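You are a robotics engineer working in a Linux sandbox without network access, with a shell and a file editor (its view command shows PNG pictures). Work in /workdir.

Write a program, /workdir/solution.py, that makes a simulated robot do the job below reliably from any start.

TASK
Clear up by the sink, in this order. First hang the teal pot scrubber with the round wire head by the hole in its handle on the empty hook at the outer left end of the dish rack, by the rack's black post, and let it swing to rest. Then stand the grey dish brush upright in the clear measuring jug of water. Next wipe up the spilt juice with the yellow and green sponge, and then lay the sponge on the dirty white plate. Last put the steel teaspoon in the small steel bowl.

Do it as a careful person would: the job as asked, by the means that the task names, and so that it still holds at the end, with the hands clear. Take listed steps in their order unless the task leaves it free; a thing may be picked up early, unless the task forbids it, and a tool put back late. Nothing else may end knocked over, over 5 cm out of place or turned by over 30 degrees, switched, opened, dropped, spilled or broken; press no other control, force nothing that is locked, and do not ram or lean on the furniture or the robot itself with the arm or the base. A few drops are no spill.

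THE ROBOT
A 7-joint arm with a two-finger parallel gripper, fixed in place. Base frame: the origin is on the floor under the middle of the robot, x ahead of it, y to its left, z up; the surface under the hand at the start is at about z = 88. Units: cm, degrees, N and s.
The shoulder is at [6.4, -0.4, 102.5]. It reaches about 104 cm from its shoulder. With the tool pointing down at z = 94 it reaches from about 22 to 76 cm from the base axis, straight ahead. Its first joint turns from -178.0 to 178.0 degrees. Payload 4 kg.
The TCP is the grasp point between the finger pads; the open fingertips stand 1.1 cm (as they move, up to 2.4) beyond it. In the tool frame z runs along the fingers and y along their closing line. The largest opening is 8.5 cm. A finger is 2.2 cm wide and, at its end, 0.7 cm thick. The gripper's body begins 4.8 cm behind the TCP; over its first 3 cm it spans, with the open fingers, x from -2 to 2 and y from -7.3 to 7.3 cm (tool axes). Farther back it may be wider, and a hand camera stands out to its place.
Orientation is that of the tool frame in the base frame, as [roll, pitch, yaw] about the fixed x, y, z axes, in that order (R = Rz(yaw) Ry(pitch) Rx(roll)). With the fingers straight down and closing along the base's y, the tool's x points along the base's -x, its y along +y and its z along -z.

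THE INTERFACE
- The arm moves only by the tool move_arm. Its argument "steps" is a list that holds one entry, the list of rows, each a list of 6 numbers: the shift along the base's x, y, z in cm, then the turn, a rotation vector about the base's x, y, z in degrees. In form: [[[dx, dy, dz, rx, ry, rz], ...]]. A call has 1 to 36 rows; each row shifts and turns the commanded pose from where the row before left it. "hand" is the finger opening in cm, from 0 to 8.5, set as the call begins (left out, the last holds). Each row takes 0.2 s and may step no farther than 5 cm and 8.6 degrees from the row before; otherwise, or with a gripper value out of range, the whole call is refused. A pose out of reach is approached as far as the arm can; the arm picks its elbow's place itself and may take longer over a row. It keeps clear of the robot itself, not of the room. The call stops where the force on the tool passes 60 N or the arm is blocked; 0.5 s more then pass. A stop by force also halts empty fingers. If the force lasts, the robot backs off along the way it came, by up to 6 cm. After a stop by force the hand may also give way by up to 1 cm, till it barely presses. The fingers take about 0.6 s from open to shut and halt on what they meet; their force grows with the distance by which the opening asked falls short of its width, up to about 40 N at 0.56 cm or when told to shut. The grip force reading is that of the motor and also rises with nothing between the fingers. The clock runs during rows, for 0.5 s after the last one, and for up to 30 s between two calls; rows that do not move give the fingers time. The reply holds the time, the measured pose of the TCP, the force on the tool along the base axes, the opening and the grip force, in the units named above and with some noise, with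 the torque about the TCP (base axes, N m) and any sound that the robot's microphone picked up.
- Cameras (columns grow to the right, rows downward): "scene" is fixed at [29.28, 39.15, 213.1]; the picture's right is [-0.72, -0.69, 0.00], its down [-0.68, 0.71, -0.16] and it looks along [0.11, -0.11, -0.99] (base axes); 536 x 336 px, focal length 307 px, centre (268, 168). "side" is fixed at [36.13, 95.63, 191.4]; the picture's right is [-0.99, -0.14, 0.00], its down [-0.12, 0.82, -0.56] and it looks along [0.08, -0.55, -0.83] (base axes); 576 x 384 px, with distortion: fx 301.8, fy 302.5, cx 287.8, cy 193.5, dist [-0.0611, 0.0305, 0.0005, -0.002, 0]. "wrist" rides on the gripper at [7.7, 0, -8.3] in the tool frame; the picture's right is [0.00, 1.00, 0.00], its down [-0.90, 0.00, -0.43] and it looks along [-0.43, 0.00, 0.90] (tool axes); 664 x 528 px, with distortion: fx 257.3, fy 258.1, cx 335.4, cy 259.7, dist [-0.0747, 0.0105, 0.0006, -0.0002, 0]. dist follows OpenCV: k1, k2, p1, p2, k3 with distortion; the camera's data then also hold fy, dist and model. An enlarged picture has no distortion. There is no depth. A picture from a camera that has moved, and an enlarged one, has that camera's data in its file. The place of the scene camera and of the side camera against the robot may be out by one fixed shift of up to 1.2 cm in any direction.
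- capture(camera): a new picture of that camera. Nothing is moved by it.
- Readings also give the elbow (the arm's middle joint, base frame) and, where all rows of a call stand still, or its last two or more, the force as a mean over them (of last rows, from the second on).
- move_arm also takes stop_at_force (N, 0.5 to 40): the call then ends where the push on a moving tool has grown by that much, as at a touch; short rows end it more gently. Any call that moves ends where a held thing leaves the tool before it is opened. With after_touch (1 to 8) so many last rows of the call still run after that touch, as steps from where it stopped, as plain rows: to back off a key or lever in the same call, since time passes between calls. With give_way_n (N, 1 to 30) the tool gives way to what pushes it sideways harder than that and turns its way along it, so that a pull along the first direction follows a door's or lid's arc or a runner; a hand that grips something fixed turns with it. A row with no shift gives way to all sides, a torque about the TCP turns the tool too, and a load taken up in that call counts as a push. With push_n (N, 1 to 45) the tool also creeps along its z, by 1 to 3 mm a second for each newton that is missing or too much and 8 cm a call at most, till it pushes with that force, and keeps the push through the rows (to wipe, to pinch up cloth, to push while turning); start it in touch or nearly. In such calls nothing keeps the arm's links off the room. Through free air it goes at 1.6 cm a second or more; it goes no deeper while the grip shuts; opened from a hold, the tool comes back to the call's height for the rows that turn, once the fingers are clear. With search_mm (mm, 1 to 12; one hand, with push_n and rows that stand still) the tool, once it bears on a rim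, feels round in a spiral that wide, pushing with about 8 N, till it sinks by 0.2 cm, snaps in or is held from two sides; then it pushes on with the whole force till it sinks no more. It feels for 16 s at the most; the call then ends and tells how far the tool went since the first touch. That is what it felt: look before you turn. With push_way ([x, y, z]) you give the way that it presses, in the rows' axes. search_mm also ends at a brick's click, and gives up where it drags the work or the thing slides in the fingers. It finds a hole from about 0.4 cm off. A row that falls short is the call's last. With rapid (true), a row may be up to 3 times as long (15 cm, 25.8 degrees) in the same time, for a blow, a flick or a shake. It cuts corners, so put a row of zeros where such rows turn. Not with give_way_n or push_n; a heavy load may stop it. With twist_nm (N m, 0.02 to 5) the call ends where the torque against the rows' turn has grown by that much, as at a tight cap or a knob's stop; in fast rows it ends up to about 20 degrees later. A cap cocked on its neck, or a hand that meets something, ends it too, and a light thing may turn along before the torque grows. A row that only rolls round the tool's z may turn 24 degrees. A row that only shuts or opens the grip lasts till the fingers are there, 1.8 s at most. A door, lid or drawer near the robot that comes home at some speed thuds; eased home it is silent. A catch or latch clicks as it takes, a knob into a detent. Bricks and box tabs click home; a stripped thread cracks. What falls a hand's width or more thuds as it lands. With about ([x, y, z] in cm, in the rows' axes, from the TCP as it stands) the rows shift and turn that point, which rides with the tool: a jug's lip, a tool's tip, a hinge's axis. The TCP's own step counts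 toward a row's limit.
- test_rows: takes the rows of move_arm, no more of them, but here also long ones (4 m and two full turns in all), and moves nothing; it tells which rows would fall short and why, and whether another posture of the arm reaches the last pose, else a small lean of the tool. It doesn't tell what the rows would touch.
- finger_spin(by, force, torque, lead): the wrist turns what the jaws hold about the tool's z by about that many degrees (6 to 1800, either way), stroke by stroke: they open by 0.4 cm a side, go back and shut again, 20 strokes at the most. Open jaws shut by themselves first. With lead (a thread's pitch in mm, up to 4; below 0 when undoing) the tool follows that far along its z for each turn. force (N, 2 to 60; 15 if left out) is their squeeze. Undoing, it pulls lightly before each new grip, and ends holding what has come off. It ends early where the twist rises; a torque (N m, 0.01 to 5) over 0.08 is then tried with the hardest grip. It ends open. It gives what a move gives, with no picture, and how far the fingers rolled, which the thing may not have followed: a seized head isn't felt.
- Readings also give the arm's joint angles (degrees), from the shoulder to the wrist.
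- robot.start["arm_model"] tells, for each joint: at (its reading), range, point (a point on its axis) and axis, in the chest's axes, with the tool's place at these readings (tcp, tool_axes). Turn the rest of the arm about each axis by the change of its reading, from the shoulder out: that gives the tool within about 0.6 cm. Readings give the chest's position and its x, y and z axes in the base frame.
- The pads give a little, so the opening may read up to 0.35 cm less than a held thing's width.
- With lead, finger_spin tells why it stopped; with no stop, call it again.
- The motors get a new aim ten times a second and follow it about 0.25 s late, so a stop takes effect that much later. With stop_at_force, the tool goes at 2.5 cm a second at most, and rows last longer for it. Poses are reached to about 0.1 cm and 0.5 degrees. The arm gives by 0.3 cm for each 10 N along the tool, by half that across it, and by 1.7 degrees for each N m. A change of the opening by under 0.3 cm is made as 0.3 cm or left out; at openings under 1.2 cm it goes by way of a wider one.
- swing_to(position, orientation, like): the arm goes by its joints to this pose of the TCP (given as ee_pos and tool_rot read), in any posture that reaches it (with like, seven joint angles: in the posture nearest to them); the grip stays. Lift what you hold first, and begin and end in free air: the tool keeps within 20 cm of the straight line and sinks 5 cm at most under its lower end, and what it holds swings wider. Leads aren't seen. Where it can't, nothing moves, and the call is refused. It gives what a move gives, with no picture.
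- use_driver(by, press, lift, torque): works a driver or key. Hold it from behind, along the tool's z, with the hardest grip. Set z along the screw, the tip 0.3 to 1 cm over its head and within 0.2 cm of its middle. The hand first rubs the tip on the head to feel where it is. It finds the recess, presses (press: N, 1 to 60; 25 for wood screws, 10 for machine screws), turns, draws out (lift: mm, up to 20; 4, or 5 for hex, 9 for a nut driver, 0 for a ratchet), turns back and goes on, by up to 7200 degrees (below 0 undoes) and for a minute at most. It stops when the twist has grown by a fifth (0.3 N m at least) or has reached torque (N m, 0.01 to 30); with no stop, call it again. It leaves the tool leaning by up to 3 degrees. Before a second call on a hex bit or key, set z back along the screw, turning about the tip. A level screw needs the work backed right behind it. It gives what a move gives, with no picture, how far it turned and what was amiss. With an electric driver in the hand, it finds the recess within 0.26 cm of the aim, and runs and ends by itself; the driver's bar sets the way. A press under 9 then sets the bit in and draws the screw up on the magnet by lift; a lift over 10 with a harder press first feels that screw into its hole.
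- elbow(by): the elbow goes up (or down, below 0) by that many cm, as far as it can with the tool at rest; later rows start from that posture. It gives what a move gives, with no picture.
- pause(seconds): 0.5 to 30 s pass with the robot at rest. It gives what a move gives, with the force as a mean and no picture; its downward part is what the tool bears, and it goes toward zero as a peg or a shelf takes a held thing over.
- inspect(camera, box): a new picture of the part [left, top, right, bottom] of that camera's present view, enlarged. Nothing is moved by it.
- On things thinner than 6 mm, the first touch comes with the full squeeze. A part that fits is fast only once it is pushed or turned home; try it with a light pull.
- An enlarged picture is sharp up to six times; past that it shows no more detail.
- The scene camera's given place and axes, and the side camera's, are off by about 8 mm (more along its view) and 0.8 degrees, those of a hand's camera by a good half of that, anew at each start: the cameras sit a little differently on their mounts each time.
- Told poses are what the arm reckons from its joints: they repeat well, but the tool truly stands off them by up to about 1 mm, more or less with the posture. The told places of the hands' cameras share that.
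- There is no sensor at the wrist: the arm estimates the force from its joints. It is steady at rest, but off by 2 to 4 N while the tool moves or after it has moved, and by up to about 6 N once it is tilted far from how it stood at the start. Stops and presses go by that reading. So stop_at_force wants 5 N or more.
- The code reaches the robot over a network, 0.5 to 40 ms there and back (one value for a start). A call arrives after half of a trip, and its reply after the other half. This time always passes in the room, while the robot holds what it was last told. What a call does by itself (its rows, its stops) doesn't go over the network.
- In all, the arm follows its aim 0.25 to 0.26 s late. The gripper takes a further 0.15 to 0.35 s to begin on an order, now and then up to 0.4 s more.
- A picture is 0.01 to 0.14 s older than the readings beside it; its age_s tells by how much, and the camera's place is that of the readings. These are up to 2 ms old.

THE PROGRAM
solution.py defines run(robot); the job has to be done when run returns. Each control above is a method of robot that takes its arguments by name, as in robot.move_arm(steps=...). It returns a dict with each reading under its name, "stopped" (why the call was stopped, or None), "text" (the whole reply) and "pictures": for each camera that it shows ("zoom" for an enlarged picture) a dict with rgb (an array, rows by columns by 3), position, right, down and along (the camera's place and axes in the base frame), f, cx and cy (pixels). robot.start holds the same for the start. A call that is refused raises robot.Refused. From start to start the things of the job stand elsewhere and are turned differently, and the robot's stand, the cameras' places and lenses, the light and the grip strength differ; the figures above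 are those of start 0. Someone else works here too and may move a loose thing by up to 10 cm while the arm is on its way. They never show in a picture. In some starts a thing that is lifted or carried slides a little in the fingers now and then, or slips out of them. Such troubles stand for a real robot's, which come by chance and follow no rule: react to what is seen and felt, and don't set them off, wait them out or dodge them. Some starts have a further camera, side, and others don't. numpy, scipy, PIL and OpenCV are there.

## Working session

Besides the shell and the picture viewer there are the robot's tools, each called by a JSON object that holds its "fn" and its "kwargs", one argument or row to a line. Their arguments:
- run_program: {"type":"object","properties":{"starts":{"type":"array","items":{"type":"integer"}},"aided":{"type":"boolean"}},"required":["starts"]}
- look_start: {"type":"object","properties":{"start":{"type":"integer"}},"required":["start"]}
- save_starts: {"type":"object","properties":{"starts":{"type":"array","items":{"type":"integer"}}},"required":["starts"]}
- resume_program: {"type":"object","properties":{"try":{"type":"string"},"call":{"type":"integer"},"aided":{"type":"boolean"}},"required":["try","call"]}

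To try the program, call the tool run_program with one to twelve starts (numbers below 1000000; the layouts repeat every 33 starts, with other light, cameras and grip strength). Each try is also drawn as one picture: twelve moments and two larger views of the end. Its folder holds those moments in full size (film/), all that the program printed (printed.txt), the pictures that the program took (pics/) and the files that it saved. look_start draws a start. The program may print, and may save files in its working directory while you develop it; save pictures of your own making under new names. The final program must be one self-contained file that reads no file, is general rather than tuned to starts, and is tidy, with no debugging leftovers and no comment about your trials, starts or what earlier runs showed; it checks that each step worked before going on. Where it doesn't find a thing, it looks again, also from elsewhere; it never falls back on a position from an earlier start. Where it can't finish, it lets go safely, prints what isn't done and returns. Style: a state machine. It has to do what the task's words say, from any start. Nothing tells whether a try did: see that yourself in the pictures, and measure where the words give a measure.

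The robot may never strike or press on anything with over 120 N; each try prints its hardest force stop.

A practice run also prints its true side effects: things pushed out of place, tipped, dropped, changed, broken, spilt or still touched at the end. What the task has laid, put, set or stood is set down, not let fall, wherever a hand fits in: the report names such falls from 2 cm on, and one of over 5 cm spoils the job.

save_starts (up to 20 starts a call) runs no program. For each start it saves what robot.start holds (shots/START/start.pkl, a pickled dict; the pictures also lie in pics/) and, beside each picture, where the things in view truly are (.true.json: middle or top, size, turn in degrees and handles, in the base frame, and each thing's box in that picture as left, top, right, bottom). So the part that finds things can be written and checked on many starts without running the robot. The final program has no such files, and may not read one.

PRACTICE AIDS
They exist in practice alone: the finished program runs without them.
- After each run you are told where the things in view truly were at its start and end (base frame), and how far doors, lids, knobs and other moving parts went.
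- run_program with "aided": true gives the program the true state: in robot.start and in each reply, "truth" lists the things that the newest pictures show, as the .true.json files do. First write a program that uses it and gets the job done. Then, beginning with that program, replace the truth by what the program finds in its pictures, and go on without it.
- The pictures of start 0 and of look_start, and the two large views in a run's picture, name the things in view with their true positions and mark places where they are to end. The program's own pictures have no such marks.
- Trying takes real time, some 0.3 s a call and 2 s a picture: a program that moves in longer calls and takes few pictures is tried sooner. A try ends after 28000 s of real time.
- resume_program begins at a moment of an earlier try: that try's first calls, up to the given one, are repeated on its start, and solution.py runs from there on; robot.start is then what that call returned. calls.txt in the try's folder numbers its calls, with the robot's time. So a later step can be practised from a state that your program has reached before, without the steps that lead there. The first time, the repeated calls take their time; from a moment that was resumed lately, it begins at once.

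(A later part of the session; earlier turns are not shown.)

```bash
cd /workdir && cat src/20_arm.py
```

```text
# ---------------------------------------------------------------- the arm and its surroundings

DOWN = pose(axes=np.diag([1.0, -1.0, -1.0]))
CAMERA = pose((7.7, 0, -8.3), np.column_stack([(0, 1, 0), (-0.9028, 0, -0.4301), (-0.4301, 0, 0.9028)]))
WIDE_OPEN = 8.5
PAD_BALLS = 6
LEVER = np.array([2, 2, 1.5, 1.5, 0.8, 1.0, 0.4])


def fingertip(opening):
    """How far the fingertips stand beyond the TCP at this opening."""
    return min(2.4, np.sqrt(5.715 ** 2 - (opening / 2 - 0.49) ** 2) - 3.2)


def pad_corners(opening):
    return lattice((-1.1, 1.1), (-opening / 2 - 0.7, opening / 2 + 0.7), (fingertip(opening),))


def hand_balls(opening):
    """Balls (x, y, z, radius) in the tool frame that cover the hand; the pads come first."""
    half, tip = opening / 2, fingertip(opening)
    paired = [(0.5, half + 0.4, tip - 0.7, 0.7), (-0.5, half + 0.4, tip - 0.7, 0.7),
              (0, half + 0.6, tip - 2.4, 1.2), (0, half + 1.5, tip - 4.8, 1.7),
              (0, 4.4 + 0.12 * opening, -6.8, 2.0), (5.3, 2.6, -16, 2.6)]
    single = [(0, 0, -7.5, 3.4), (0, 0, -11.5, 4.2), (0, 0, -16, 4.3), (0, 0, -21, 4.3), (0, 0, -26, 5.5),
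              (0, 0, -31, 6.5), (8.2, 0, -9.4, 2.2), (5, 0, -9.5, 1.8)]
    return np.array([(x, side * y, z, r) for x, y, z, r in paired for side in (1, -1)] + single)


class Kinematics:
    """The arm's joints, in radians; every method takes a stack of postures or poses."""

    def __init__(self, start):
        model = start["arm_model"]
        chest = pose(start["chest position"], np.array(start["chest axes"]).T)
        self.zero = np.radians(model["at"])
        self.low, self.high = (np.radians(model["range"]) + np.radians([5, -5])).T
        self.points = carry(chest, model["point"])
        self.axes = unit(np.array(model["axis"]) @ chest[:3, :3].T)
        self.tool = tool_pose(start)
        self.shoulder = self.points[1]
        self.upper, self.fore, self.hand = np.linalg.norm(
            np.diff([*self.points[[1, 3, 5]], self.tool[:3, 3]], axis=0), axis=1)

    def forward(self, postures):
        """The tool's frames, and a point and the axis of each joint."""
        count = len(postures)
        moved = np.tile(np.eye(4), (count, 1, 1))
        points, axes = np.empty((2, count, 7, 3))
        for joint, (point, axis) in enumerate(zip(self.points, self.axes)):
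            points[:, joint], axes[:, joint] = carry(moved, point), moved[:, :3, :3] @ axis
            angle = (postures[:, joint] - self.zero[joint])[:, None, None]
            cross = np.cross(np.eye(3), axis)
            step = np.tile(np.eye(4), (count, 1, 1))
            step[:, :3, :3] += np.sin(angle) * cross + (1 - np.cos(angle)) * (cross @ cross)
            step[:, :3, 3] = point - step[:, :3, :3] @ point
            moved = moved @ step
        return moved @ self.tool, points, axes

    def track(self, frames, postures, rounds=25):
        """The postures near the given ones that reach the frames, and which of them do."""
        for _ in range(rounds):
            tools, points, axes = self.forward(postures)
            swing = Rotation.from_matrix(frames[:, :3, :3] @ np.swapaxes(tools[:, :3, :3], 1, 2)).as_rotvec()
            miss = np.hstack([(frames[:, :3, 3] - tools[:, :3, 3]) / 30, swing])
            reached = np.abs(miss).max(axis=1) < 2e-3
            if reached.all():
                break
            rates = np.concatenate([np.cross(axes, tools[:, None, :3, 3] - points) / 30, axes], axis=2)
            pull = np.linalg.solve(np.swapaxes(rates, 1, 2) @ rates + 1e-3 * np.eye(6), miss[..., None])
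            step = (rates @ pull)[..., 0]
            step /= np.maximum(1, np.abs(step).max(axis=1, keepdims=True) / 0.3)
            postures = np.clip(postures + step, self.low, self.high)
        return postures, reached

    def solve(self, frames, bend):
        """Postures with the elbow up and the wrist bent to the given side (1 or -1)."""
        reach = frames[:, :3, 3] - self.hand * frames[:, :3, 2] - self.shoulder
        span = np.clip(np.linalg.norm(reach, axis=1), 25, self.upper + self.fore - 0.2)
        postures = np.zeros((len(frames), 7))
        postures[:, 0] = np.arctan2(reach[:, 1], reach[:, 0])
        postures[:, 1] = (np.arctan2(np.hypot(reach[:, 0], reach[:, 1]), reach[:, 2])
                          - np.arccos((self.upper ** 2 + span ** 2 - self.fore ** 2) / (2 * self.upper * span)))
        postures[:, 3] = np.arccos((span ** 2 - self.upper ** 2 - self.fore ** 2) / (2 * self.upper * self.fore))

        def angle(axis, a, b):
            return np.arctan2(np.sum(axis * np.cross(a, b), axis=1), np.sum(a * b, axis=1))

        tools, _, axes = self.forward(postures)
        hinge = bend * unit(np.cross(tools[:, :3, 2], frames[:, :3, 2]))
        postures[:, 4] = angle(axes[:, 4], axes[:, 5], hinge)
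        postures[:, 5] = angle(hinge, tools[:, :3, 2], frames[:, :3, 2])
        tools, _, axes = self.forward(postures)
        postures[:, 6] = angle(axes[:, 6], tools[:, :3, 0], frames[:, :3, 0])
        return self.track(frames, np.clip(postures, self.low, self.high))


@dataclass
class Block:
    """An upright prism with rounded corners, or only its wall."""
    frame: np.ndarray
    half: tuple
    radius: float
    bottom: float
    top: float
    hollow: bool = False

    def gap(self, points):
        local = (points[..., :2] - self.frame[:2, 3]) @ self.frame[:2, :2]
        side = np.linalg.norm(np.maximum(np.abs(local) - self.half, 0), axis=-1) - self.radius
        if self.hollow:
            side = np.abs(side)
        level = np.maximum(self.bottom - points[..., 2], points[..., 2] - self.top)
        return np.hypot(np.maximum(side, 0), np.maximum(level, 0))


def box(frame, xs, ys, zs):
    middle = frame @ shift(np.mean(xs), np.mean(ys))
    return Block(middle, (np.ptp(xs) / 2, np.ptp(ys) / 2), 0.0, *zs)


@dataclass
class Balls:
    balls: np.ndarray

    def gap(self, points):
        return (np.linalg.norm(points[..., None, :] - self.balls[:, :3], axis=-1) - self.balls[:, 3]).min(axis=-1)


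@dataclass
class Several:
    parts: tuple

    def gap(self, points):
        return np.min([part.gap(points) for part in self.parts], axis=0)


class Planner:
    """Finds postures and paths that keep the arm, and what it holds, off the obstacles."""

    def __init__(self, kinematics):
        self.kinematics = kinematics
        self.obstacles = {"counter": box(pose(), (-300, 300), (-300, 300), (0, COUNTER)),
                          "mast": Block(shift(-3, 18), (0, 0), 3.0, 0, 150),
                          "mast head": Block(shift(0, 17), (5, 5), 2.0, 150, 160)}
        self.random = np.random.default_rng(0)

    def clearance(self, postures, opening, load=(), touching=()):
        """The least gap of each posture. Pads and load may come up to what is named in touching."""
        tools, joints, _ = self.kinematics.forward(postures)
        balls = np.vstack([np.reshape(load, (-1, 4)), hand_balls(opening)])
        points = carry(tools, balls[:, :3])
        shoulder, elbow, wrist = joints[:, 1:2], joints[:, 3:4], joints[:, 5:6]
        share = np.clip(np.sum((points - shoulder) * (elbow - shoulder), axis=2) / self.kinematics.upper ** 2, 0, 1)
        own = np.linalg.norm(points - shoulder - share[..., None] * (elbow - shoulder), axis=2) - 6.5
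        column = Block(pose(self.kinematics.points[0]), (0, 0), 6.0, 0, self.kinematics.shoulder[2])
        least = (np.minimum(own, column.gap(points)) - balls[:, 3]).min(axis=1)
        links = [elbow + t * (wrist - elbow) for t in (0, 0.3, 0.55, 0.8)] + [shoulder + 0.7 * (elbow - shoulder)]
        points = np.concatenate([points, *links], axis=1)
        radii = np.r_[balls[:, 3], 7.5, 5.5, 4.8, 5.5, 6.0]
        for name, obstacle in self.obstacles.items():
            first = len(load) + PAD_BALLS if name in touching else 0
            least = np.minimum(least, (obstacle.gap(points[:, first:]) - radii[first:]).min(axis=1))
        return least

    def rate(self, ways, near, opening, load=(), touching=()):
        """The first posture and the cost of each way (a row of tool frames); infinite where it is barred."""
        ways = np.asarray(ways)
        firsts, costs = np.zeros((len(ways), 7)), np.full(len(ways), np.inf)
        for bend in (1, -1):
            first, able = self.kinematics.solve(ways[:, 0], bend)
            alive = np.flatnonzero(able)
            postures, gap, cost = first[alive], np.inf, 0.25 * np.abs(first[alive] - near).max(axis=1)
            for step in range(ways.shape[1]):
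                if not len(alive):
                    break
                onward, able = self.kinematics.track(ways[alive, step], postures, 12)
                cost += np.maximum(np.abs(onward - postures).max(axis=1) - 0.9, 0) + self.strain(onward) / 2
                gap = np.minimum(gap, self.clearance(onward, opening, load, touching))
                able &= gap > -0.4
                alive, postures, gap, cost = alive[able], onward[able], gap[able], cost[able]
            cost = cost + 0.15 * np.maximum(3.5 - gap, 0) ** 2
            better = cost < costs[alive]
            firsts[alive[better]], costs[alive[better]] = first[alive[better]], cost[better]
        return firsts, costs

    def strain(self, postures):
        """A cost for nearness to the joints' ends and for an elbow that is swung aside."""
        slack = np.minimum(postures - self.kinematics.low, self.kinematics.high - postures)
        return np.sum(np.maximum(1 - slack / 0.2, 0) ** 2, axis=1) + 0.3 * postures[:, 2] ** 2

    def path(self, start, goal, opening, load):
        """Postures that lead from start to goal, with as wide a margin as can be found."""
        ends = np.array([start, goal])
        at_ends = self.clearance(ends, opening, load) - 0.4

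        def advance(a, b):
            """The postures from a toward b, as far as they keep the margin, and whether that is all the way."""
            postures = np.linspace(a, b, int(np.abs(b - a).max() / 0.04) + 2)[1:]
            away = np.maximum(np.linalg.norm((postures[:, None] - ends) * LEVER, axis=2) - 0.1, 0)
            good = self.clearance(postures, opening, load) >= np.minimum(margin, (at_ends + margin * away).min(axis=1))
            return postures[np.logical_and.accumulate(good)], good.all()

        for margin, count in ((3.0, 200), (2.0, 400), (1.0, 800)):
            if advance(start, goal)[1]:
                return [goal]
            rough = self.grow(ends, self.scatter(ends, count // 2), advance)
            if rough is not None:
                for _ in range(3):
                    rough, smooth = along(rough, 0.15, LEVER)[::-1], []
                    while len(rough) > 1:
                        smooth.append(rough[0])
                        rough = rough[next(i for i in range(len(rough) - 1, 0, -1)
                                           if i == 1 or advance(rough[0], rough[i])[1]):]
                    rough = [*smooth, rough[0]]
                return rough[-2::-1]
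        raise Trouble("no clear path")

    def scatter(self, ends, count):
        """Random postures: with the tool drawn back from either end, and between such."""
        tools, random = self.kinematics.forward(ends)[0], self.random
        frames = [shift(*random.normal(0, 6, 3)) @ backed(tools[i % 2], *random.uniform(0, 20, 2))
                  @ turn(random.normal(size=3), 15) for i in range(count)]
        near = self.kinematics.track(np.array(frames), np.tile(ends, (count // 2, 1)), 10)[0]
        a, b = near[random.integers(count, size=(2, count))]
        spread = random.uniform(0.1, 1, (count, 1)) * (0.7, 0.35, 0.15, 0.6, 0.5, 0.5, 0.6)
        mixed = a + random.random((count, 1)) * (b - a) + random.normal(0, spread)
        return random.permutation(np.vstack([near, np.clip(mixed, self.kinematics.low, self.kinematics.high)]))

    @staticmethod
    def grow(ends, aims, advance):
        """Grows a tree of postures from each end toward the aims, and returns a route once they meet."""
        trees = [[[end]] for end in ends]
        for count, aim in enumerate(aims):
            routes = {}
            for side in (count % 2, 1 - count % 2):
                tips = np.array([route[-1] for route in trees[side]])
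                route = trees[side][int(np.argmin(np.linalg.norm((tips - aim) * LEVER, axis=1)))]
                postures, whole = advance(route[-1], aim)
                if not len(postures):
                    break
                aim = postures[-1 if whole else len(postures) * 2 // 3]
                routes[side] = route + [aim]
                trees[side].append(routes[side])
            else:
                if whole:
                    return routes[0] + routes[1][-2::-1]
        return None


def backed(frames, distance, rise=0.0):
    """Tool frames drawn back along the fingers, and raised."""
    return shift(z=rise) @ frames @ shift(z=-distance)


def tool_pose(reading):
    return pose(reading["ee_pos"], Rotation.from_euler("xyz", reading["tool_rot"], degrees=True).as_matrix())




class Arm:
    """Moves the real arm, keeps its latest readings and knows what it holds."""

    def __init__(self, robot):
        self.robot, self.reading = robot, robot.start
        self.kinematics = Kinematics(robot.start)
        self.planner = Planner(self.kinematics)
        self.held, self.in_hand, self.lost_at = None, pose(), None

    @property
    def tool(self):
        return tool_pose(self.reading)

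    @property
    def posture(self):
        return np.radians(self.reading["joint angles"])

    @property
    def opening(self):
        return float(np.clip(self.reading["grip_width"], 0, WIDE_OPEN))

    @property
    def load(self):
        return self.held.balls_in(self.in_hand) if self.held else ()

    def note(self, reading):
        """Keeps a reply, and tells whether the move was stopped."""
        self.reading = reading
        if self.held and not self.held.fits(self.opening):
            name, self.held = self.held.name, None
            self.lost_at = shift(*(self.tool @ self.in_hand)[:2, 3], COUNTER)
            raise Trouble(f"the {name} slipped out of the fingers")
        return bool(reading["stopped"])

    def pause(self, seconds):
        self.note(self.robot.pause(seconds=seconds))

    def fingers(self, opening):
        self.note(self.robot.move_arm(steps=[[[0.0] * 6]], hand=float(opening)))

    def glide(self, *frames, step=2.5, **options):
        """Goes on straight lines through the frames, and tells whether it was stopped on the way."""
        rows, last = [], self.tool
        for frame in frames:
            distance, angle = apart(last, frame)
            count = int(max(distance / step, angle / (2 * step))) + 1
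            swing = Rotation.from_matrix(frame[:3, :3] @ last[:3, :3].T).as_rotvec(degrees=True)
            rows += [(np.r_[frame[:3, 3] - last[:3, 3], swing] / count).tolist()] * count
            last = frame
        return any(self.note(self.robot.move_arm(steps=[rows[first:first + 36]], **options))
                   for first in range(0, len(rows), 36))

    def go(self, *frames, **options):
        """Glides where nothing is to be touched."""
        if self.glide(*frames, **options):
            raise Trouble(f"the arm was stopped: {self.reading['stopped']}")
        if apart(self.tool, frames[-1])[0] > 1.0:
            raise Trouble("the arm fell short of its goal")

    def travel(self, goal):
        """Goes to a posture by a path that clears all known obstacles."""
        for corner in self.planner.path(self.posture, goal, self.opening, self.load):
            start = self.posture
            pieces = int(np.abs(corner - start).max() / np.radians(45)) + 1
            for posture in np.linspace(start, corner, pieces + 1)[1:]:
                self.swing(posture)

    def swing(self, posture):
        frames = self.kinematics.forward(np.linspace(self.posture, posture, 7)[1:])[0]
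        try:
            stopped = self.note(self.robot.swing_to(
                position=frames[-1, :3, 3].tolist(), like=np.degrees(posture).tolist(),
                orientation=Rotation.from_matrix(frames[-1, :3, :3]).as_euler("xyz", degrees=True).tolist()))
        except self.robot.Refused:
            stopped = self.glide(*frames)
        if stopped:
            raise Trouble(f"the arm was stopped: {self.reading['stopped']}")
```

```bash
cd /workdir && cat src/30_things.py
```

```text
# ---------------------------------------------------------------- the things and the ways to handle them

@dataclass(frozen=True, eq=False)
class Utensil:
    """A thing to be picked up. Its frame lies on the counter, with x toward its working end."""
    name: str
    balls: np.ndarray
    width: float            # where it is gripped
    widths: tuple           # finger openings at which it is held
    spots: tuple            # places along x to grip it, the best first
    tilts: tuple            # of the fingers toward the working end, the best first
    leans: tuple            # of the fingers to the side
    sides: tuple            # where the hand's camera is: 0 over the working end, 180 over the other
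    other_spots: tuple = () # places that do for shifting it
    floor: float = 0.2      # the fingertips' gap to the counter
    squeeze: float = 0.0    # the opening asked for when gripping

    @property
    def opening(self):
        return min(self.width + 2.0, WIDE_OPEN)

    def fits(self, opening):
        return self.widths[0] < opening < self.widths[1]

    def balls_in(self, frame):
        return np.column_stack([carry(frame, self.balls[:, :3]), self.balls[:, 3]])

    def obstacle(self, frame):
        return Balls(self.balls_in(frame))

    def middle(self, spot):
        """The point on the thing's axis at this place along x."""
        return np.array([spot, 0, np.interp(spot, self.balls[:, 0], self.balls[:, 2])])

    def grasps(self, any_hold=False):
        """Tool frames in the thing's frame and their costs; with any_hold, those that only serve to shift it."""
        choices = (self.spots, self.tilts, self.leans, self.sides)
        if any_hold:
            choices = (self.spots + self.other_spots, range(-45, 46, 15), range(-30, 31, 10), (0, 180))
        frames, costs = [], []
        for spot, tilt, lean, side in lattice(*choices):
            frame, middle = turn(X, lean) @ turn(Y, -tilt) @ DOWN @ turn(Z, side), self.middle(spot)
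            corners = carry(frame, pad_corners(self.width + 1.5 * (lean != 0)))[:, 2]
            z = self.floor - min(corners.min(), carry(frame, pad_corners(self.width))[:, 2].min())
            if self.floor + self.width * np.sin(np.radians(abs(lean))) < middle[2] + 0.1:
                x, y = frame[:2, 2] * (middle[2] - z) / frame[2, 2]
                frames.append(shift(spot - x, -y, z) @ frame)
                costs.append(abs(spot - self.spots[0]) / 12 + abs(tilt - self.tilts[0]) / 60 + abs(lean) / 12)
        return np.array(frames), np.array(costs)


@dataclass(frozen=True, eq=False)
class Vessel:
    """A round thing that takes a utensil. Its frame lies on the counter under its middle, x toward any handle."""
    name: str
    radius: float
    height: float
    hollow: bool = False
    spout_to_handle: tuple = ()

    def obstacle(self, frame):
        levels = (COUNTER, COUNTER + self.height)
        parts = [Block(frame, (0, 0), self.radius, *levels, self.hollow)]
        if self.spout_to_handle:
            parts.append(box(frame, self.spout_to_handle, (-1.5, 1.5), levels))
        return Several(parts)


SCRUBBER = Utensil("pot scrubber", np.vstack([along([(0, 0, 0.4, 1.15), (15, 0, 0.4, 1.2)], 2.2), (19.2, 0, 1.4, 3.5)]),
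                   width=2.5, widths=(1.2, 3.2), floor=0.12,
                   spots=(9.3,), tilts=(0, -8, 8), leans=(0,), sides=(180,), other_spots=(5,))
BRUSH = Utensil("dish brush", along([(-11.7, 0, 0.6, 0.9), (-7, 0, 1.3, 1.25), (5, 0, 3, 1), (7.5, 0, 2.1, 2.1),
                                     (10, 0, 2, 2.5)], 2.7),
                width=2.5, widths=(0.9, 3.2),
                spots=(-6.5, -8.5), tilts=(45, 38, 52), leans=(0, -8, 8), sides=(0,), other_spots=(-3, 1, 4.5))
SPONGE = Utensil("sponge", lattice((-2.9, 0, 2.9), (-1.4, 1.4), (1.6,), (1.8,)),
                 width=6.0, widths=(4.3, 6.6), floor=0.9, squeeze=4.3,
                 spots=(0,), tilts=(0, 15, -15, 25, -25, 35, -35, 45, -45), leans=(0, -6, 6), sides=(0, 180))
SPOON = Utensil("teaspoon", np.vstack([along([(-6.5, 0, 0.5, 0.6), (2, 0, 0.7, 0.5)], 1.5), (4.8, 0, 0.7, 1.6)]),
                width=0.8, widths=(0.15, 1.6), floor=0.1,
                spots=(-2.5, -4), tilts=(0, 15, -15, 30), leans=(0,), sides=(0, 180))
JUG = Vessel("measuring jug", 6.0, 14.5, spout_to_handle=(-8.2, 10))
PLATE = Vessel("plate", 10.0, 2.0)
BOWL = Vessel("steel bowl", 6.6, 5.3, hollow=True)

HOOK_WIRE = np.array([(0, 0, 0), (0.9, 0, -0.79), (1.78, 0, -0.79), (2.48, 0, -0.16), (2.48, 0, 3.5)])
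HOOK_ON_RACK = shift(14.8, 0.8, 29.3)
HOLE = shift(z=0.4)


def furniture(rack):
    """The dish rack and what is built round it. Its frame lies on the counter at the free end of its foot."""
    def part(xs, ys, zs):
        return box(rack, xs, ys, COUNTER + np.array(zs))

    return {"wall": part((27.5, 60), (-200, 200), (0, 150)),
            "cupboard": part((-7, 30), (-200, 200), (64, 150)),
            "shelf": part((-1.5, 24), (-80, -0.6), (34, 64)),
            "foot": part((0, 24), (-1, 1), (0, 2.6)),
            "post": part((20.3, 24), (-1, 1), (0, 57)),
            "hanging utensils": part((15.8, 24), (-70, -4.5), (13, 34)),
            "tap": part((-6.5, 24), (-39, -33), (0, 34))}


def on_hook(hook, x, z, pitch, yaw=0.0):
    """The scrubber's frame with its hole at this place from the hook's tip, and its head swung out by pitch."""
    return hook @ shift(x, 0, z) @ turn(Z, yaw) @ turn(Y, 90 + pitch) @ turn(X, 180) @ inverse(HOLE)


def hanging_ways(hook):
    """Scrubber frames that lead its hole over the tip and down the wire, and their costs."""
    choices = lattice((20, 16, 12), (0, -8, 8))
    ways = [[on_hook(hook, -3, 1.1, pitch, yaw), on_hook(hook, -0.33, 0.1, pitch, yaw),
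             on_hook(hook, 0.45, -0.39, pitch, yaw), on_hook(hook, 0.9, -0.7, pitch - 4, yaw),
             on_hook(hook, 1.3, -0.8, 8, yaw), on_hook(hook, 1.3, -1.25, 8, yaw)] for pitch, yaw in choices]
    return np.array(ways), (20 - choices[:, 0]) / 15 + np.abs(choices[:, 1]) / 15


def in_jug(jug, side, roll, offset, height, lean):
    """The brush's frame, head down in the jug and leaning to a side."""
    return jug @ turn(Z, side) @ shift(offset, 0, height) @ turn(Y, 90 + lean) @ turn(X, roll) @ shift(-10, 0, -2)


def standing_ways(jug, bowl):
    """Brush frames from over the jug to leaning on its rim, away from the spout and the bowl, and their costs."""
    choices, ways = lattice(range(-105, 106, 35), range(0, 360, 30), (35, 20)), []
    for side, roll, slant in choices:
        over = in_jug(jug, side, roll, 0, JUG.height + 7, 0)
        ways.append([over @ shift(10, 0, 2) @ turn(Y, -slant) @ shift(-10, 0, -2), over,
                     in_jug(jug, side, roll, 0, 5, 0), in_jug(jug, side, roll, -0.3, 3.0, 21)])
    toward_bowl = np.cos(np.radians(choices[:, 0] - heading(carry(inverse(jug), bowl[:3, 3])) + 30))
    return np.array(ways), np.abs(choices[:, 1] - 180) / 600 + (35 - choices[:, 2]) / 40 + (1 + toward_bowl) / 2


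def in_bowl(bowl, side, roll=0.0, offset=3.0, slope=31):
    """The spoon's frame with its tip on the bowl's bottom and its handle over the rim."""
    return bowl @ turn(Z, side) @ shift(offset, 0, 0.8) @ turn(Y, slope) @ shift(-6.3, 0, -0.5) @ turn(X, roll)


def putting_ways(bowl):
    """Spoon frames from over the bowl down into it, and their costs."""
    choices = lattice(range(0, 360, 15), range(-45, 46, 15), (0, 1))
    lying = np.array([in_bowl(bowl, side, roll, 3 - 1.5 * steep, 31 + 8 * steep) for side, roll, steep in choices])
    ways = np.stack([shift(z=rise) @ lying for rise in (BOWL.height + 2.5, 3, 0)], axis=1)
    return ways, np.abs(choices[:, 1]) / 150 + choices[:, 2] / 5


def laying_ways(spots, height=0.0, pitch=15):
    """Frames of a thing lying flat, from over the spots down onto them and turned every way, and their costs."""
    ways = [[shift(*spot[:2], COUNTER + height + rise) @ turn(Z, yaw) for rise in (9, 0)]
            for spot in spots for yaw in range(0, 360, pitch)]
    return np.array(ways), np.zeros(len(ways))


def wiping_ways(spill):
    """Sponge frames for strokes to and fro in two lanes that cover the spill's points, and their costs."""
    ways = []
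    for yaw in range(0, 360, 15):
        axes = shift(*spill.mean(axis=0)) @ turn(Z, yaw)
        local = carry(inverse(axes), spill)[:, :2]
        middle, half = (local.max(axis=0) + local.min(axis=0)) / 2, np.ptp(local, axis=0) / 2
        lane, stroke = max(half[0] - 3, 0.5), max(half[1] + 0.5, 3)
        ways.append([axes @ shift(*middle) @ shift(x * lane, y * stroke, z)
                     for x, y, z in ((0, 0, 9), (0, 0, 0), (-1, -1, 0), (-1, 1, 0), (1, 1, 0), (1, -1, 0))])
    return np.array(ways), np.zeros(len(ways))


def views(point, distances, holding):
    """Tool frames from which the hand's camera sees a point clear of the fingers, and their costs."""
    choices = lattice(range(0, 360, 45), range(-135, 136, 45), (0, 20, 40), distances)
    choices = choices[(choices[:, 2] > 0) | (choices[:, 0] == 0)]
    aim = turn(X, -24) @ turn(Y, -18) if holding else turn(X, -10)
    frames = [shift(*point) @ turn(Z, azimuth) @ turn(Y, -slant) @ DOWN @ turn(Z, 90 + roll + 180 * (slant == 0 == roll))
              @ shift(z=-distance) @ aim @ inverse(CAMERA) for azimuth, roll, slant, distance in choices]
    return np.array(frames)[:, None], choices[:, 2] / 50 + np.abs(choices[:, 3] - distances[0]) / 30
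```

```bash
cd /workdir && cat src/50_job.py
```

```text
# ---------------------------------------------------------------- the job

class State(Enum):
    SURVEY = auto()
    FIND_HOOK = auto()
    PICK = auto()
    SHIFT = auto()
    HANG = auto()
    STAND = auto()
    WIPE = auto()
    LAY = auto()
    PUT = auto()
    CHECK = auto()
    RECOVER = auto()
    GIVE_UP = auto()
    PARK = auto()
    DONE = auto()


@dataclass(frozen=True)
class Step:
    words: str
    utensil: Utensil
    state: State
    vessel: Vessel = None


STEPS = (Step("hang the pot scrubber on the hook", SCRUBBER, State.HANG),
         Step("stand the dish brush in the jug", BRUSH, State.STAND, JUG),
         Step("wipe up the juice", SPONGE, State.WIPE),
         Step("lay the sponge on the plate", SPONGE, State.LAY, PLATE),
         Step("put the teaspoon in the bowl", SPOON, State.PUT, BOWL))
TRIES_PER_STEP = 8


class Job:
    """The state machine: each state is the method of its name, and returns the state that follows."""

    def __init__(self, robot):
        self.arm = Arm(robot)
        self.planner = self.arm.planner
        self.sight = Sight(robot, self.arm)
        self.left, self.troubles = list(STEPS), 0
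        self.places = {}
        self.rack = self.hook = self.spill = self.home = None

    @property
    def step(self):
        return self.left[0]

    def run(self):
        state = State.SURVEY
        while state is not State.DONE:
            try:
                state = getattr(self, state.name.lower())()
            except (Trouble, self.arm.robot.Refused) as trouble:
                print(f"{state.name.lower()}: {trouble}")
                self.troubles += 1
                if state in (State.GIVE_UP, State.PARK):
                    state = State.DONE
                else:
                    state = State.RECOVER if self.troubles < TRIES_PER_STEP else State.GIVE_UP
        for step in self.left:
            print(f"not done: {step.words}")

    # ------------------------------------------------------------ finding things

    def settle(self, thing, frame):
        """Notes where a thing is, or with None that this is not known."""
        self.places[thing] = frame
        self.planner.obstacles.pop(thing.name, None)
        if frame is not None:
            self.planner.obstacles[thing.name] = thing.obstacle(frame)

    def overlook(self, bearing):
        """A picture straight down from over the counter, at this bearing from where the scene camera aims."""
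        base = shift(*self.arm.kinematics.points[0][:2]) @ turn(Z, self.sight.aim + bearing)
        frames = [[base @ shift(reach, 0, COUNTER + height) @ turn(Y, -25) @ DOWN]
                  for reach, height in lattice((38, 32), (38, 44))]
        self.arm.travel(self.choose(frames, np.arange(4) / 4, self.arm.load)[1])
        return self.sight.picture()

    def look_at(self, point, distances=(32, 38, 45), avoid=()):
        """A picture of a point from a free place nearby, well away from the camera places to avoid."""
        frames, costs = views(point, distances, self.arm.held is not None)
        for place in avoid:
            costs = costs + 3 * (np.linalg.norm((frames[:, 0] @ CAMERA)[:, :3, 3] - place, axis=1) < 12)
        self.arm.travel(self.choose(frames, costs, self.arm.load)[1])
        return self.sight.picture()

    def find(self, thing, near=None):
        """Looks for a thing from here, then from two places by its last one, then all over the counter."""
        near = self.places.get(thing) if near is None else near
        self.settle(thing, None) if isinstance(thing, Utensil) else None
        frame, tried = None, []
        if near is not None:
            frame = self.sight.locate(thing, [self.sight.picture()], near)
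            while frame is None and len(tried) < 2:
                picture = self.look_at(shift(z=3)[:3, 3] + near[:3, 3], avoid=tried)
                tried.append(picture.place)
                frame = self.sight.locate(thing, [picture], near)
        for bearing in (0, -30, 25, -55, 50):
            if frame is None:
                frame = self.sight.locate(thing, [self.overlook(bearing)])
        if frame is None:
            raise Trouble(f"the {thing.name} is nowhere to be seen")
        self.settle(thing, frame)
        return frame

    def survey(self):
        """Finds the rack, the things and the clutter from over the counter."""
        self.arm.fingers(WIDE_OPEN)
        pictures = [self.overlook(bearing) for bearing in (22, -8, -38)]
        self.home = self.arm.posture
        self.rack = self.sight.rack(pictures)
        for bearing in (-65, 50, -95, 80):
            if self.rack is None:
                pictures.append(self.overlook(bearing))
                self.rack = self.sight.rack(pictures)
        if self.rack is None:
            raise Trouble("the dish rack is nowhere to be seen")
        self.planner.obstacles.update(furniture(self.rack))
        for thing in (SCRUBBER, BRUSH, SPONGE, SPOON, JUG, PLATE, BOWL):
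            self.settle(thing, self.sight.locate(thing, pictures))
        self.planner.obstacles["clutter"] = self.sight.clutter(pictures, self.rack, self.places)
        self.spill = self.sight.spill(pictures)
        for vessel in (JUG, PLATE, BOWL):
            if self.places[vessel] is None:
                self.find(vessel)
        return State.FIND_HOOK

    def find_hook(self):
        """Measures the hook from three places, with the hand turned as it will be for hanging."""
        guess = self.rack @ HOOK_ON_RACK
        ready = on_hook(guess, -5, 1.5, 20) @ SCRUBBER.grasps()[0][0]
        pictures = []
        self.arm.fingers(1.5)
        for side in (9, 5, 1):
            offsets = lattice((0, -2, -4), (side, side - 1.5), (0, -1.5, 1.5))
            offsets[:, 1] += 1.5 * (self.troubles % 2)
            frames = [[shift(*(guess[:3, :3] @ offset)) @ ready] for offset in offsets]
            index, posture = self.choose(frames, np.linalg.norm(offsets - offsets[0], axis=1) / 6)
            self.arm.go(frames[index][0]) if pictures else self.arm.travel(posture)
            pictures.append(self.sight.enlarged(carry(guess, (1.2, 0, 0.8)), 5.0))
        self.hook = self.sight.hook(pictures, guess)
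        if self.hook is None:
            raise Trouble("the empty hook is not to be seen")
        self.planner.obstacles["hook"] = Balls(np.insert(carry(self.hook, along(HOOK_WIRE, 1)), 3, 0.3, axis=1))
        return self.step.state if self.arm.held else State.PICK

    # ------------------------------------------------------------ planning

    def choose(self, ways, costs, load=(), touching=(), opening=None):
        """The index and the first posture of the best of the tool's ways."""
        opening = self.arm.opening if opening is None else opening
        postures, more = self.planner.rate(ways, self.arm.posture, opening, load, touching)
        index = int(np.argmin(costs + more))
        if not np.isfinite(costs[index] + more[index]):
            raise Trouble("no clear way within reach")
        return index, postures[index]

    def goals(self, state):
        """The frames through which a held thing may be led in this state, their costs, and what it may touch."""
        if state is State.HANG:
            return *hanging_ways(self.hook), ("hook",)
        if state is State.STAND:
            return *standing_ways(self.places[JUG], self.places[BOWL]), ("counter", JUG.name)
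        if state is State.WIPE:
            return *wiping_ways(self.spill), ("counter",)
        if state is State.LAY:
            return *laying_ways([self.places[PLATE][:3, 3]], 0.6), ("counter", PLATE.name)
        return *putting_ways(self.places[BOWL]), ("counter", BOWL.name)

    def rate_goals(self, utensil, in_hand, near, frames, costs, touching):
        """The tool's ways for these frames of a held thing, ending with the hand's retreat, and their rating."""
        ways = frames @ inverse(in_hand)
        ways = np.concatenate([ways, backed(ways[:, -1:], 7)], axis=1)
        postures, more = self.planner.rate(ways, near, utensil.width, utensil.balls_in(in_hand), touching)
        return postures, costs + more

    def rate_grasps(self, utensil, frames):
        ways = np.stack([backed(frames, 10), frames, backed(frames, 6, 4)], axis=1)
        return ways, *self.planner.rate(ways, self.arm.posture, utensil.opening, touching=("counter", PLATE.name))

    def plan_grasp(self, utensil, place):
        """A grasp that also serves for what follows, its first posture and the next state."""
        uses = [self.goals(step.state) for step in self.left if step.utensil is utensil]
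        for any_hold in (False, True):
            grasps, costs = utensil.grasps(any_hold)
            _, postures, more = self.rate_grasps(utensil, place @ grasps)
            costs, best, least = costs + more, None, np.inf
            for index in np.argsort(costs)[:16]:
                if costs[index] < least - 0.3:
                    total = costs[index] + sum(
                        self.rate_goals(utensil, inverse(grasps[index]), postures[index], *use)[1].min()
                        for use in ([] if any_hold else uses))
                    if total < least:
                        best, least = index, total
            if best is not None:
                return grasps[best], postures[best], State.SHIFT if any_hold else self.step.state
        raise Trouble(f"the {utensil.name} cannot be gripped where it lies")

    # ------------------------------------------------------------ handling

    def pick(self):
        """Goes over the step's utensil, makes sure that it still lies there, grips it and lifts it."""
        utensil, arm = self.step.utensil, self.arm
        if self.places.get(utensil) is None:
            self.find(utensil)
        if self.step.state is State.WIPE and self.spill is None:
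            self.spill = self.find_spill()
        for _ in range(4):
            place = self.places[utensil]
            self.planner.obstacles.pop(utensil.name, None)
            grasp, posture, following = self.plan_grasp(utensil, place)
            self.settle(utensil, place)
            arm.travel(posture)
            arm.fingers(WIDE_OPEN)
            seen = self.find(utensil)
            if max(apart(arm.tool, backed(seen @ grasp, 10))) < 6 and apart(place, seen)[0] < 2:
                break
        else:
            raise Trouble(f"the {utensil.name} does not stay in one place")
        way = self.rate_grasps(utensil, (seen @ grasp)[None])[0][0]
        self.settle(utensil, None)
        arm.go(backed(way[1], 7), backed(way[1], 2.5), hand=utensil.opening)
        if arm.glide(way[1], step=0.3, stop_at_force=7):
            arm.go(backed(arm.tool, 0.15))
        arm.fingers(utensil.squeeze)
        arm.pause(0.5)
        self.places[utensil] = seen
        if not utensil.fits(arm.opening) or apart(arm.tool, way[1])[0] > 1.5:
            raise Trouble(f"the fingers missed the {utensil.name}")
        arm.held, arm.in_hand = utensil, inverse(arm.tool) @ seen
        arm.in_hand[1, 3] -= carry(arm.in_hand, utensil.middle(grasp[0, 3]))[1]
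        arm.go(shift(z=1.5) @ arm.tool, way[2], step=1.5)
        return following

    def approach(self):
        """Carries the held thing to its goal, looks at the goal and at the hold, and returns the frames to go on by."""
        arm, vessel = self.arm, self.step.vessel
        for _ in range(4):
            frames, costs, touching = self.goals(self.step.state)
            postures, costs = self.rate_goals(arm.held, arm.in_hand, arm.posture, frames, costs, touching)
            index = int(np.argmin(costs))
            if not np.isfinite(costs[index]):
                return None
            arm.travel(postures[index])
            way = frames[index]
            if vessel:
                before = self.places[vessel][:3, 3]
                way = shift(*(self.find(vessel)[:3, 3] - before)) @ way
            arm.in_hand = self.sight.hold(arm.held, arm.in_hand)
            distance, angle = apart(arm.tool, way[0] @ inverse(arm.in_hand))
            if distance < 2.5 and angle < 8:
                return way
        raise Trouble("the goal does not stay in one place")

    def lower(self, frame, beyond=0.3):
        """Sets the held thing down gently at this frame; tells whether something took its weight."""
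        tool = frame @ inverse(self.arm.in_hand)
        if tool[2, 3] + 1.0 < self.arm.tool[2, 3] and self.arm.glide(shift(z=1.0) @ tool, step=0.5, stop_at_force=8):
            return True
        return self.arm.glide(shift(z=-beyond) @ tool, step=0.15, stop_at_force=5)

    def release(self, rest):
        """Opens the fingers and draws the hand back from a thing that is expected to rest at this frame."""
        arm, utensil = self.arm, self.arm.held
        arm.held = None
        arm.fingers(min(utensil.width + 1.2, WIDE_OPEN))
        arm.fingers(utensil.opening)
        self.settle(utensil, rest)
        arm.go(backed(arm.tool, 7), step=1.2)

    def shift(self):
        """Lays the held thing on a free part of the counter, where it can be gripped afresh."""
        arm, utensil = self.arm, self.arm.held
        spots = carry(self.rack, lattice(range(-38, -9, 5), range(0, 66, 6), (0,)))
        frames, costs = laying_ways(spots, pitch=30)
        frames = frames[self.sight.bare(carry(frames[:, 1], utensil.balls[:, :3] * (1, 1, 0)))]
        costs = np.linalg.norm(frames[:, 1, :3, 3] - arm.tool[:3, 3], axis=1) / 60
        postures, costs = self.rate_goals(utensil, arm.in_hand, arm.posture, frames, costs, ("counter",))
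        costs += self.rate_grasps(utensil, frames[:, 1] @ utensil.grasps()[0][0])[2]
        if not np.isfinite(costs).any():
            raise Trouble(f"there is no free place for the {utensil.name}")
        index = int(np.argmin(costs))
        arm.travel(postures[index])
        self.lower(frames[index, 1])
        self.release(frames[index, 1])
        return State.PICK

    def hang(self):
        way, arm = self.approach(), self.arm
        if way is None:
            return State.SHIFT
        arm.go(way[0] @ inverse(arm.in_hand), step=1.0)
        arm.in_hand = self.sight.hold(SCRUBBER, arm.in_hand)
        tools = way @ inverse(arm.in_hand)
        arm.go(between(tools[0], tools[1], 0.6), step=0.6)
        threaded = not arm.glide(*tools[1:-1], step=0.25, stop_at_force=12) and self.lower(way[-1], 0.6)
        if not threaded:
            passed = int(np.argmin(np.linalg.norm(tools[:, :3, 3] - arm.tool[:3, 3], axis=1)))
            arm.glide(*tools[min(passed, len(tools) - 2)::-1], step=0.4)
            raise Trouble("the hole missed the hook")
        arm.go(shift(z=0.1) @ arm.tool)
        self.release(on_hook(self.hook, 1.3, -1.25, 0))
        return State.CHECK

    def stand(self):
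        way, arm = self.approach(), self.arm
        if way is None:
            return State.SHIFT
        arm.go(way[1] @ inverse(arm.in_hand))
        arm.in_hand = self.sight.hold(BRUSH, arm.in_hand)
        arm.go(way[1] @ inverse(arm.in_hand))
        if arm.glide(way[2] @ inverse(arm.in_hand), step=0.5, stop_at_force=8):
            arm.go(way[1] @ inverse(arm.in_hand))
            raise Trouble("the brush met something on its way into the jug")
        arm.go(shift(z=1.2) @ way[3] @ inverse(arm.in_hand), step=1.5)
        self.lower(way[3])
        self.release(way[3])
        return State.CHECK

    def find_spill(self):
        for bearing in (0, 25, -30):
            spill = self.sight.spill([self.overlook(bearing)])
            if spill is not None:
                return spill
        raise Trouble("the spilt juice is nowhere to be seen")

    def wipe(self):
        way, arm = self.approach(), self.arm
        if way is None:
            return State.SHIFT
        self.lower(way[1], 0.45)
        pressed = shift(z=arm.tool[2, 3] - (way[1] @ inverse(arm.in_hand))[2, 3])
        a, b, c, d = pressed @ way[2:] @ inverse(arm.in_hand)
        arm.go(a, b, a, b, c, d, c, d, a, b, c, d, step=1.5)
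        arm.go(way[0] @ inverse(arm.in_hand))
        return State.CHECK

    def lay(self):
        return self.set_down()

    def put(self):
        return self.set_down()

    def set_down(self):
        way = self.approach()
        if way is None:
            return State.SHIFT
        self.arm.go(way[0] @ inverse(self.arm.in_hand), shift(z=4) @ way[-1] @ inverse(self.arm.in_hand), step=1.5)
        self.lower(way[-1])
        self.release(way[-1])
        return State.CHECK

    # ------------------------------------------------------------ checking, and what follows trouble

    def check(self):
        """Goes on to the next step if the pictures show this one done, and otherwise back to it."""
        step = self.step
        if not {State.HANG: self.hangs, State.WIPE: self.is_wiped}.get(step.state, self.is_in_vessel)():
            raise Trouble(f"still to do: {step.words}")
        self.left.pop(0)
        self.troubles = 0
        if not self.left:
            return State.PARK
        return self.step.state if self.arm.held else State.PICK

    def hangs(self):
        """Whether the scrubber is seen on the hook and at rest."""
        ready = on_hook(self.hook, -7, 1.5, 12) @ SCRUBBER.grasps()[0][0]
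        if apart(self.arm.tool, ready)[0] > 5:
            self.arm.travel(self.choose([[backed(ready, d)] for d in (0, 3, 6)], np.arange(3) / 3)[1])
        seen = []
        for _ in range(20):
            self.arm.pause(0.7)
            seen.append(self.sight.hanging(self.hook))
            if seen[-1] is None:
                return False
            if len(seen) > 2 and all(apart(frame, seen[-1])[1] < 1.5 for frame in seen[-3:]):
                break
        self.settle(SCRUBBER, seen[-1])
        return True

    def is_wiped(self):
        """Whether the counter is clean where the juice was; otherwise what is left is the spill."""
        picture = self.look_at(self.spill.mean(axis=0), (28, 34, 40))
        rest = self.sight.traces(picture, self.spill)
        if rest is not None:
            self.spill = rest
        return rest is None

    def is_in_vessel(self):
        """Whether the step's utensil is seen in its vessel, from one of two places."""
        utensil, vessel, tried = self.step.utensil, self.step.vessel, []
        for _ in range(2):
            picture = self.look_at(self.places[vessel][:3, 3] + Z * vessel.height, avoid=tried)
            tried.append(picture.place)
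            place = self.sight.locate(vessel, [picture], self.places[vessel])
            self.settle(vessel, self.places[vessel] if place is None else place)
            frame = self.sight.resting(utensil, vessel, self.places[vessel], picture)
            if frame is not None:
                self.settle(utensil, frame)
                return True
        return False

    def back_off(self):
        """Moves the hand a little way into freer air."""
        arm = self.arm
        frames = np.array([backed(arm.tool, back, rise) for back, rise in lattice((0, 3, 6), (0, 3, 6))])
        postures, able = arm.kinematics.track(frames, np.tile(arm.posture, (len(frames), 1)))
        gaps = np.minimum(self.planner.clearance(postures, arm.opening, arm.load), 4)
        index = int(np.argmax(np.where(able, gaps, -np.inf)))
        if index:
            arm.glide(frames[index], step=1.0)

    def recover(self):
        """Frees the hand and takes up the work where it stands."""
        arm, utensil = self.arm, self.step.utensil
        if not arm.held and arm.opening < utensil.opening - 0.5:
            arm.fingers(utensil.opening)
        self.back_off()
        if self.rack is None or any(self.places.get(vessel) is None for vessel in (JUG, PLATE, BOWL)):
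            return State.SURVEY
        if self.hook is None:
            return State.FIND_HOOK
        if arm.held:
            return self.step.state if self.troubles % 3 else State.SHIFT
        arm.pause(1.0)
        try:
            self.find(utensil, arm.lost_at if arm.lost_at is not None else None)
        except Trouble:
            return State.CHECK
        finally:
            arm.lost_at = None
        return State.PICK

    def give_up(self):
        """Lays down whatever is held, so that nothing falls."""
        self.back_off()
        if self.arm.held:
            self.shift()
        return State.PARK

    def park(self):
        if self.home is not None:
            self.arm.travel(self.home)
        return State.DONE


def run(robot):
    Job(robot).run()
```

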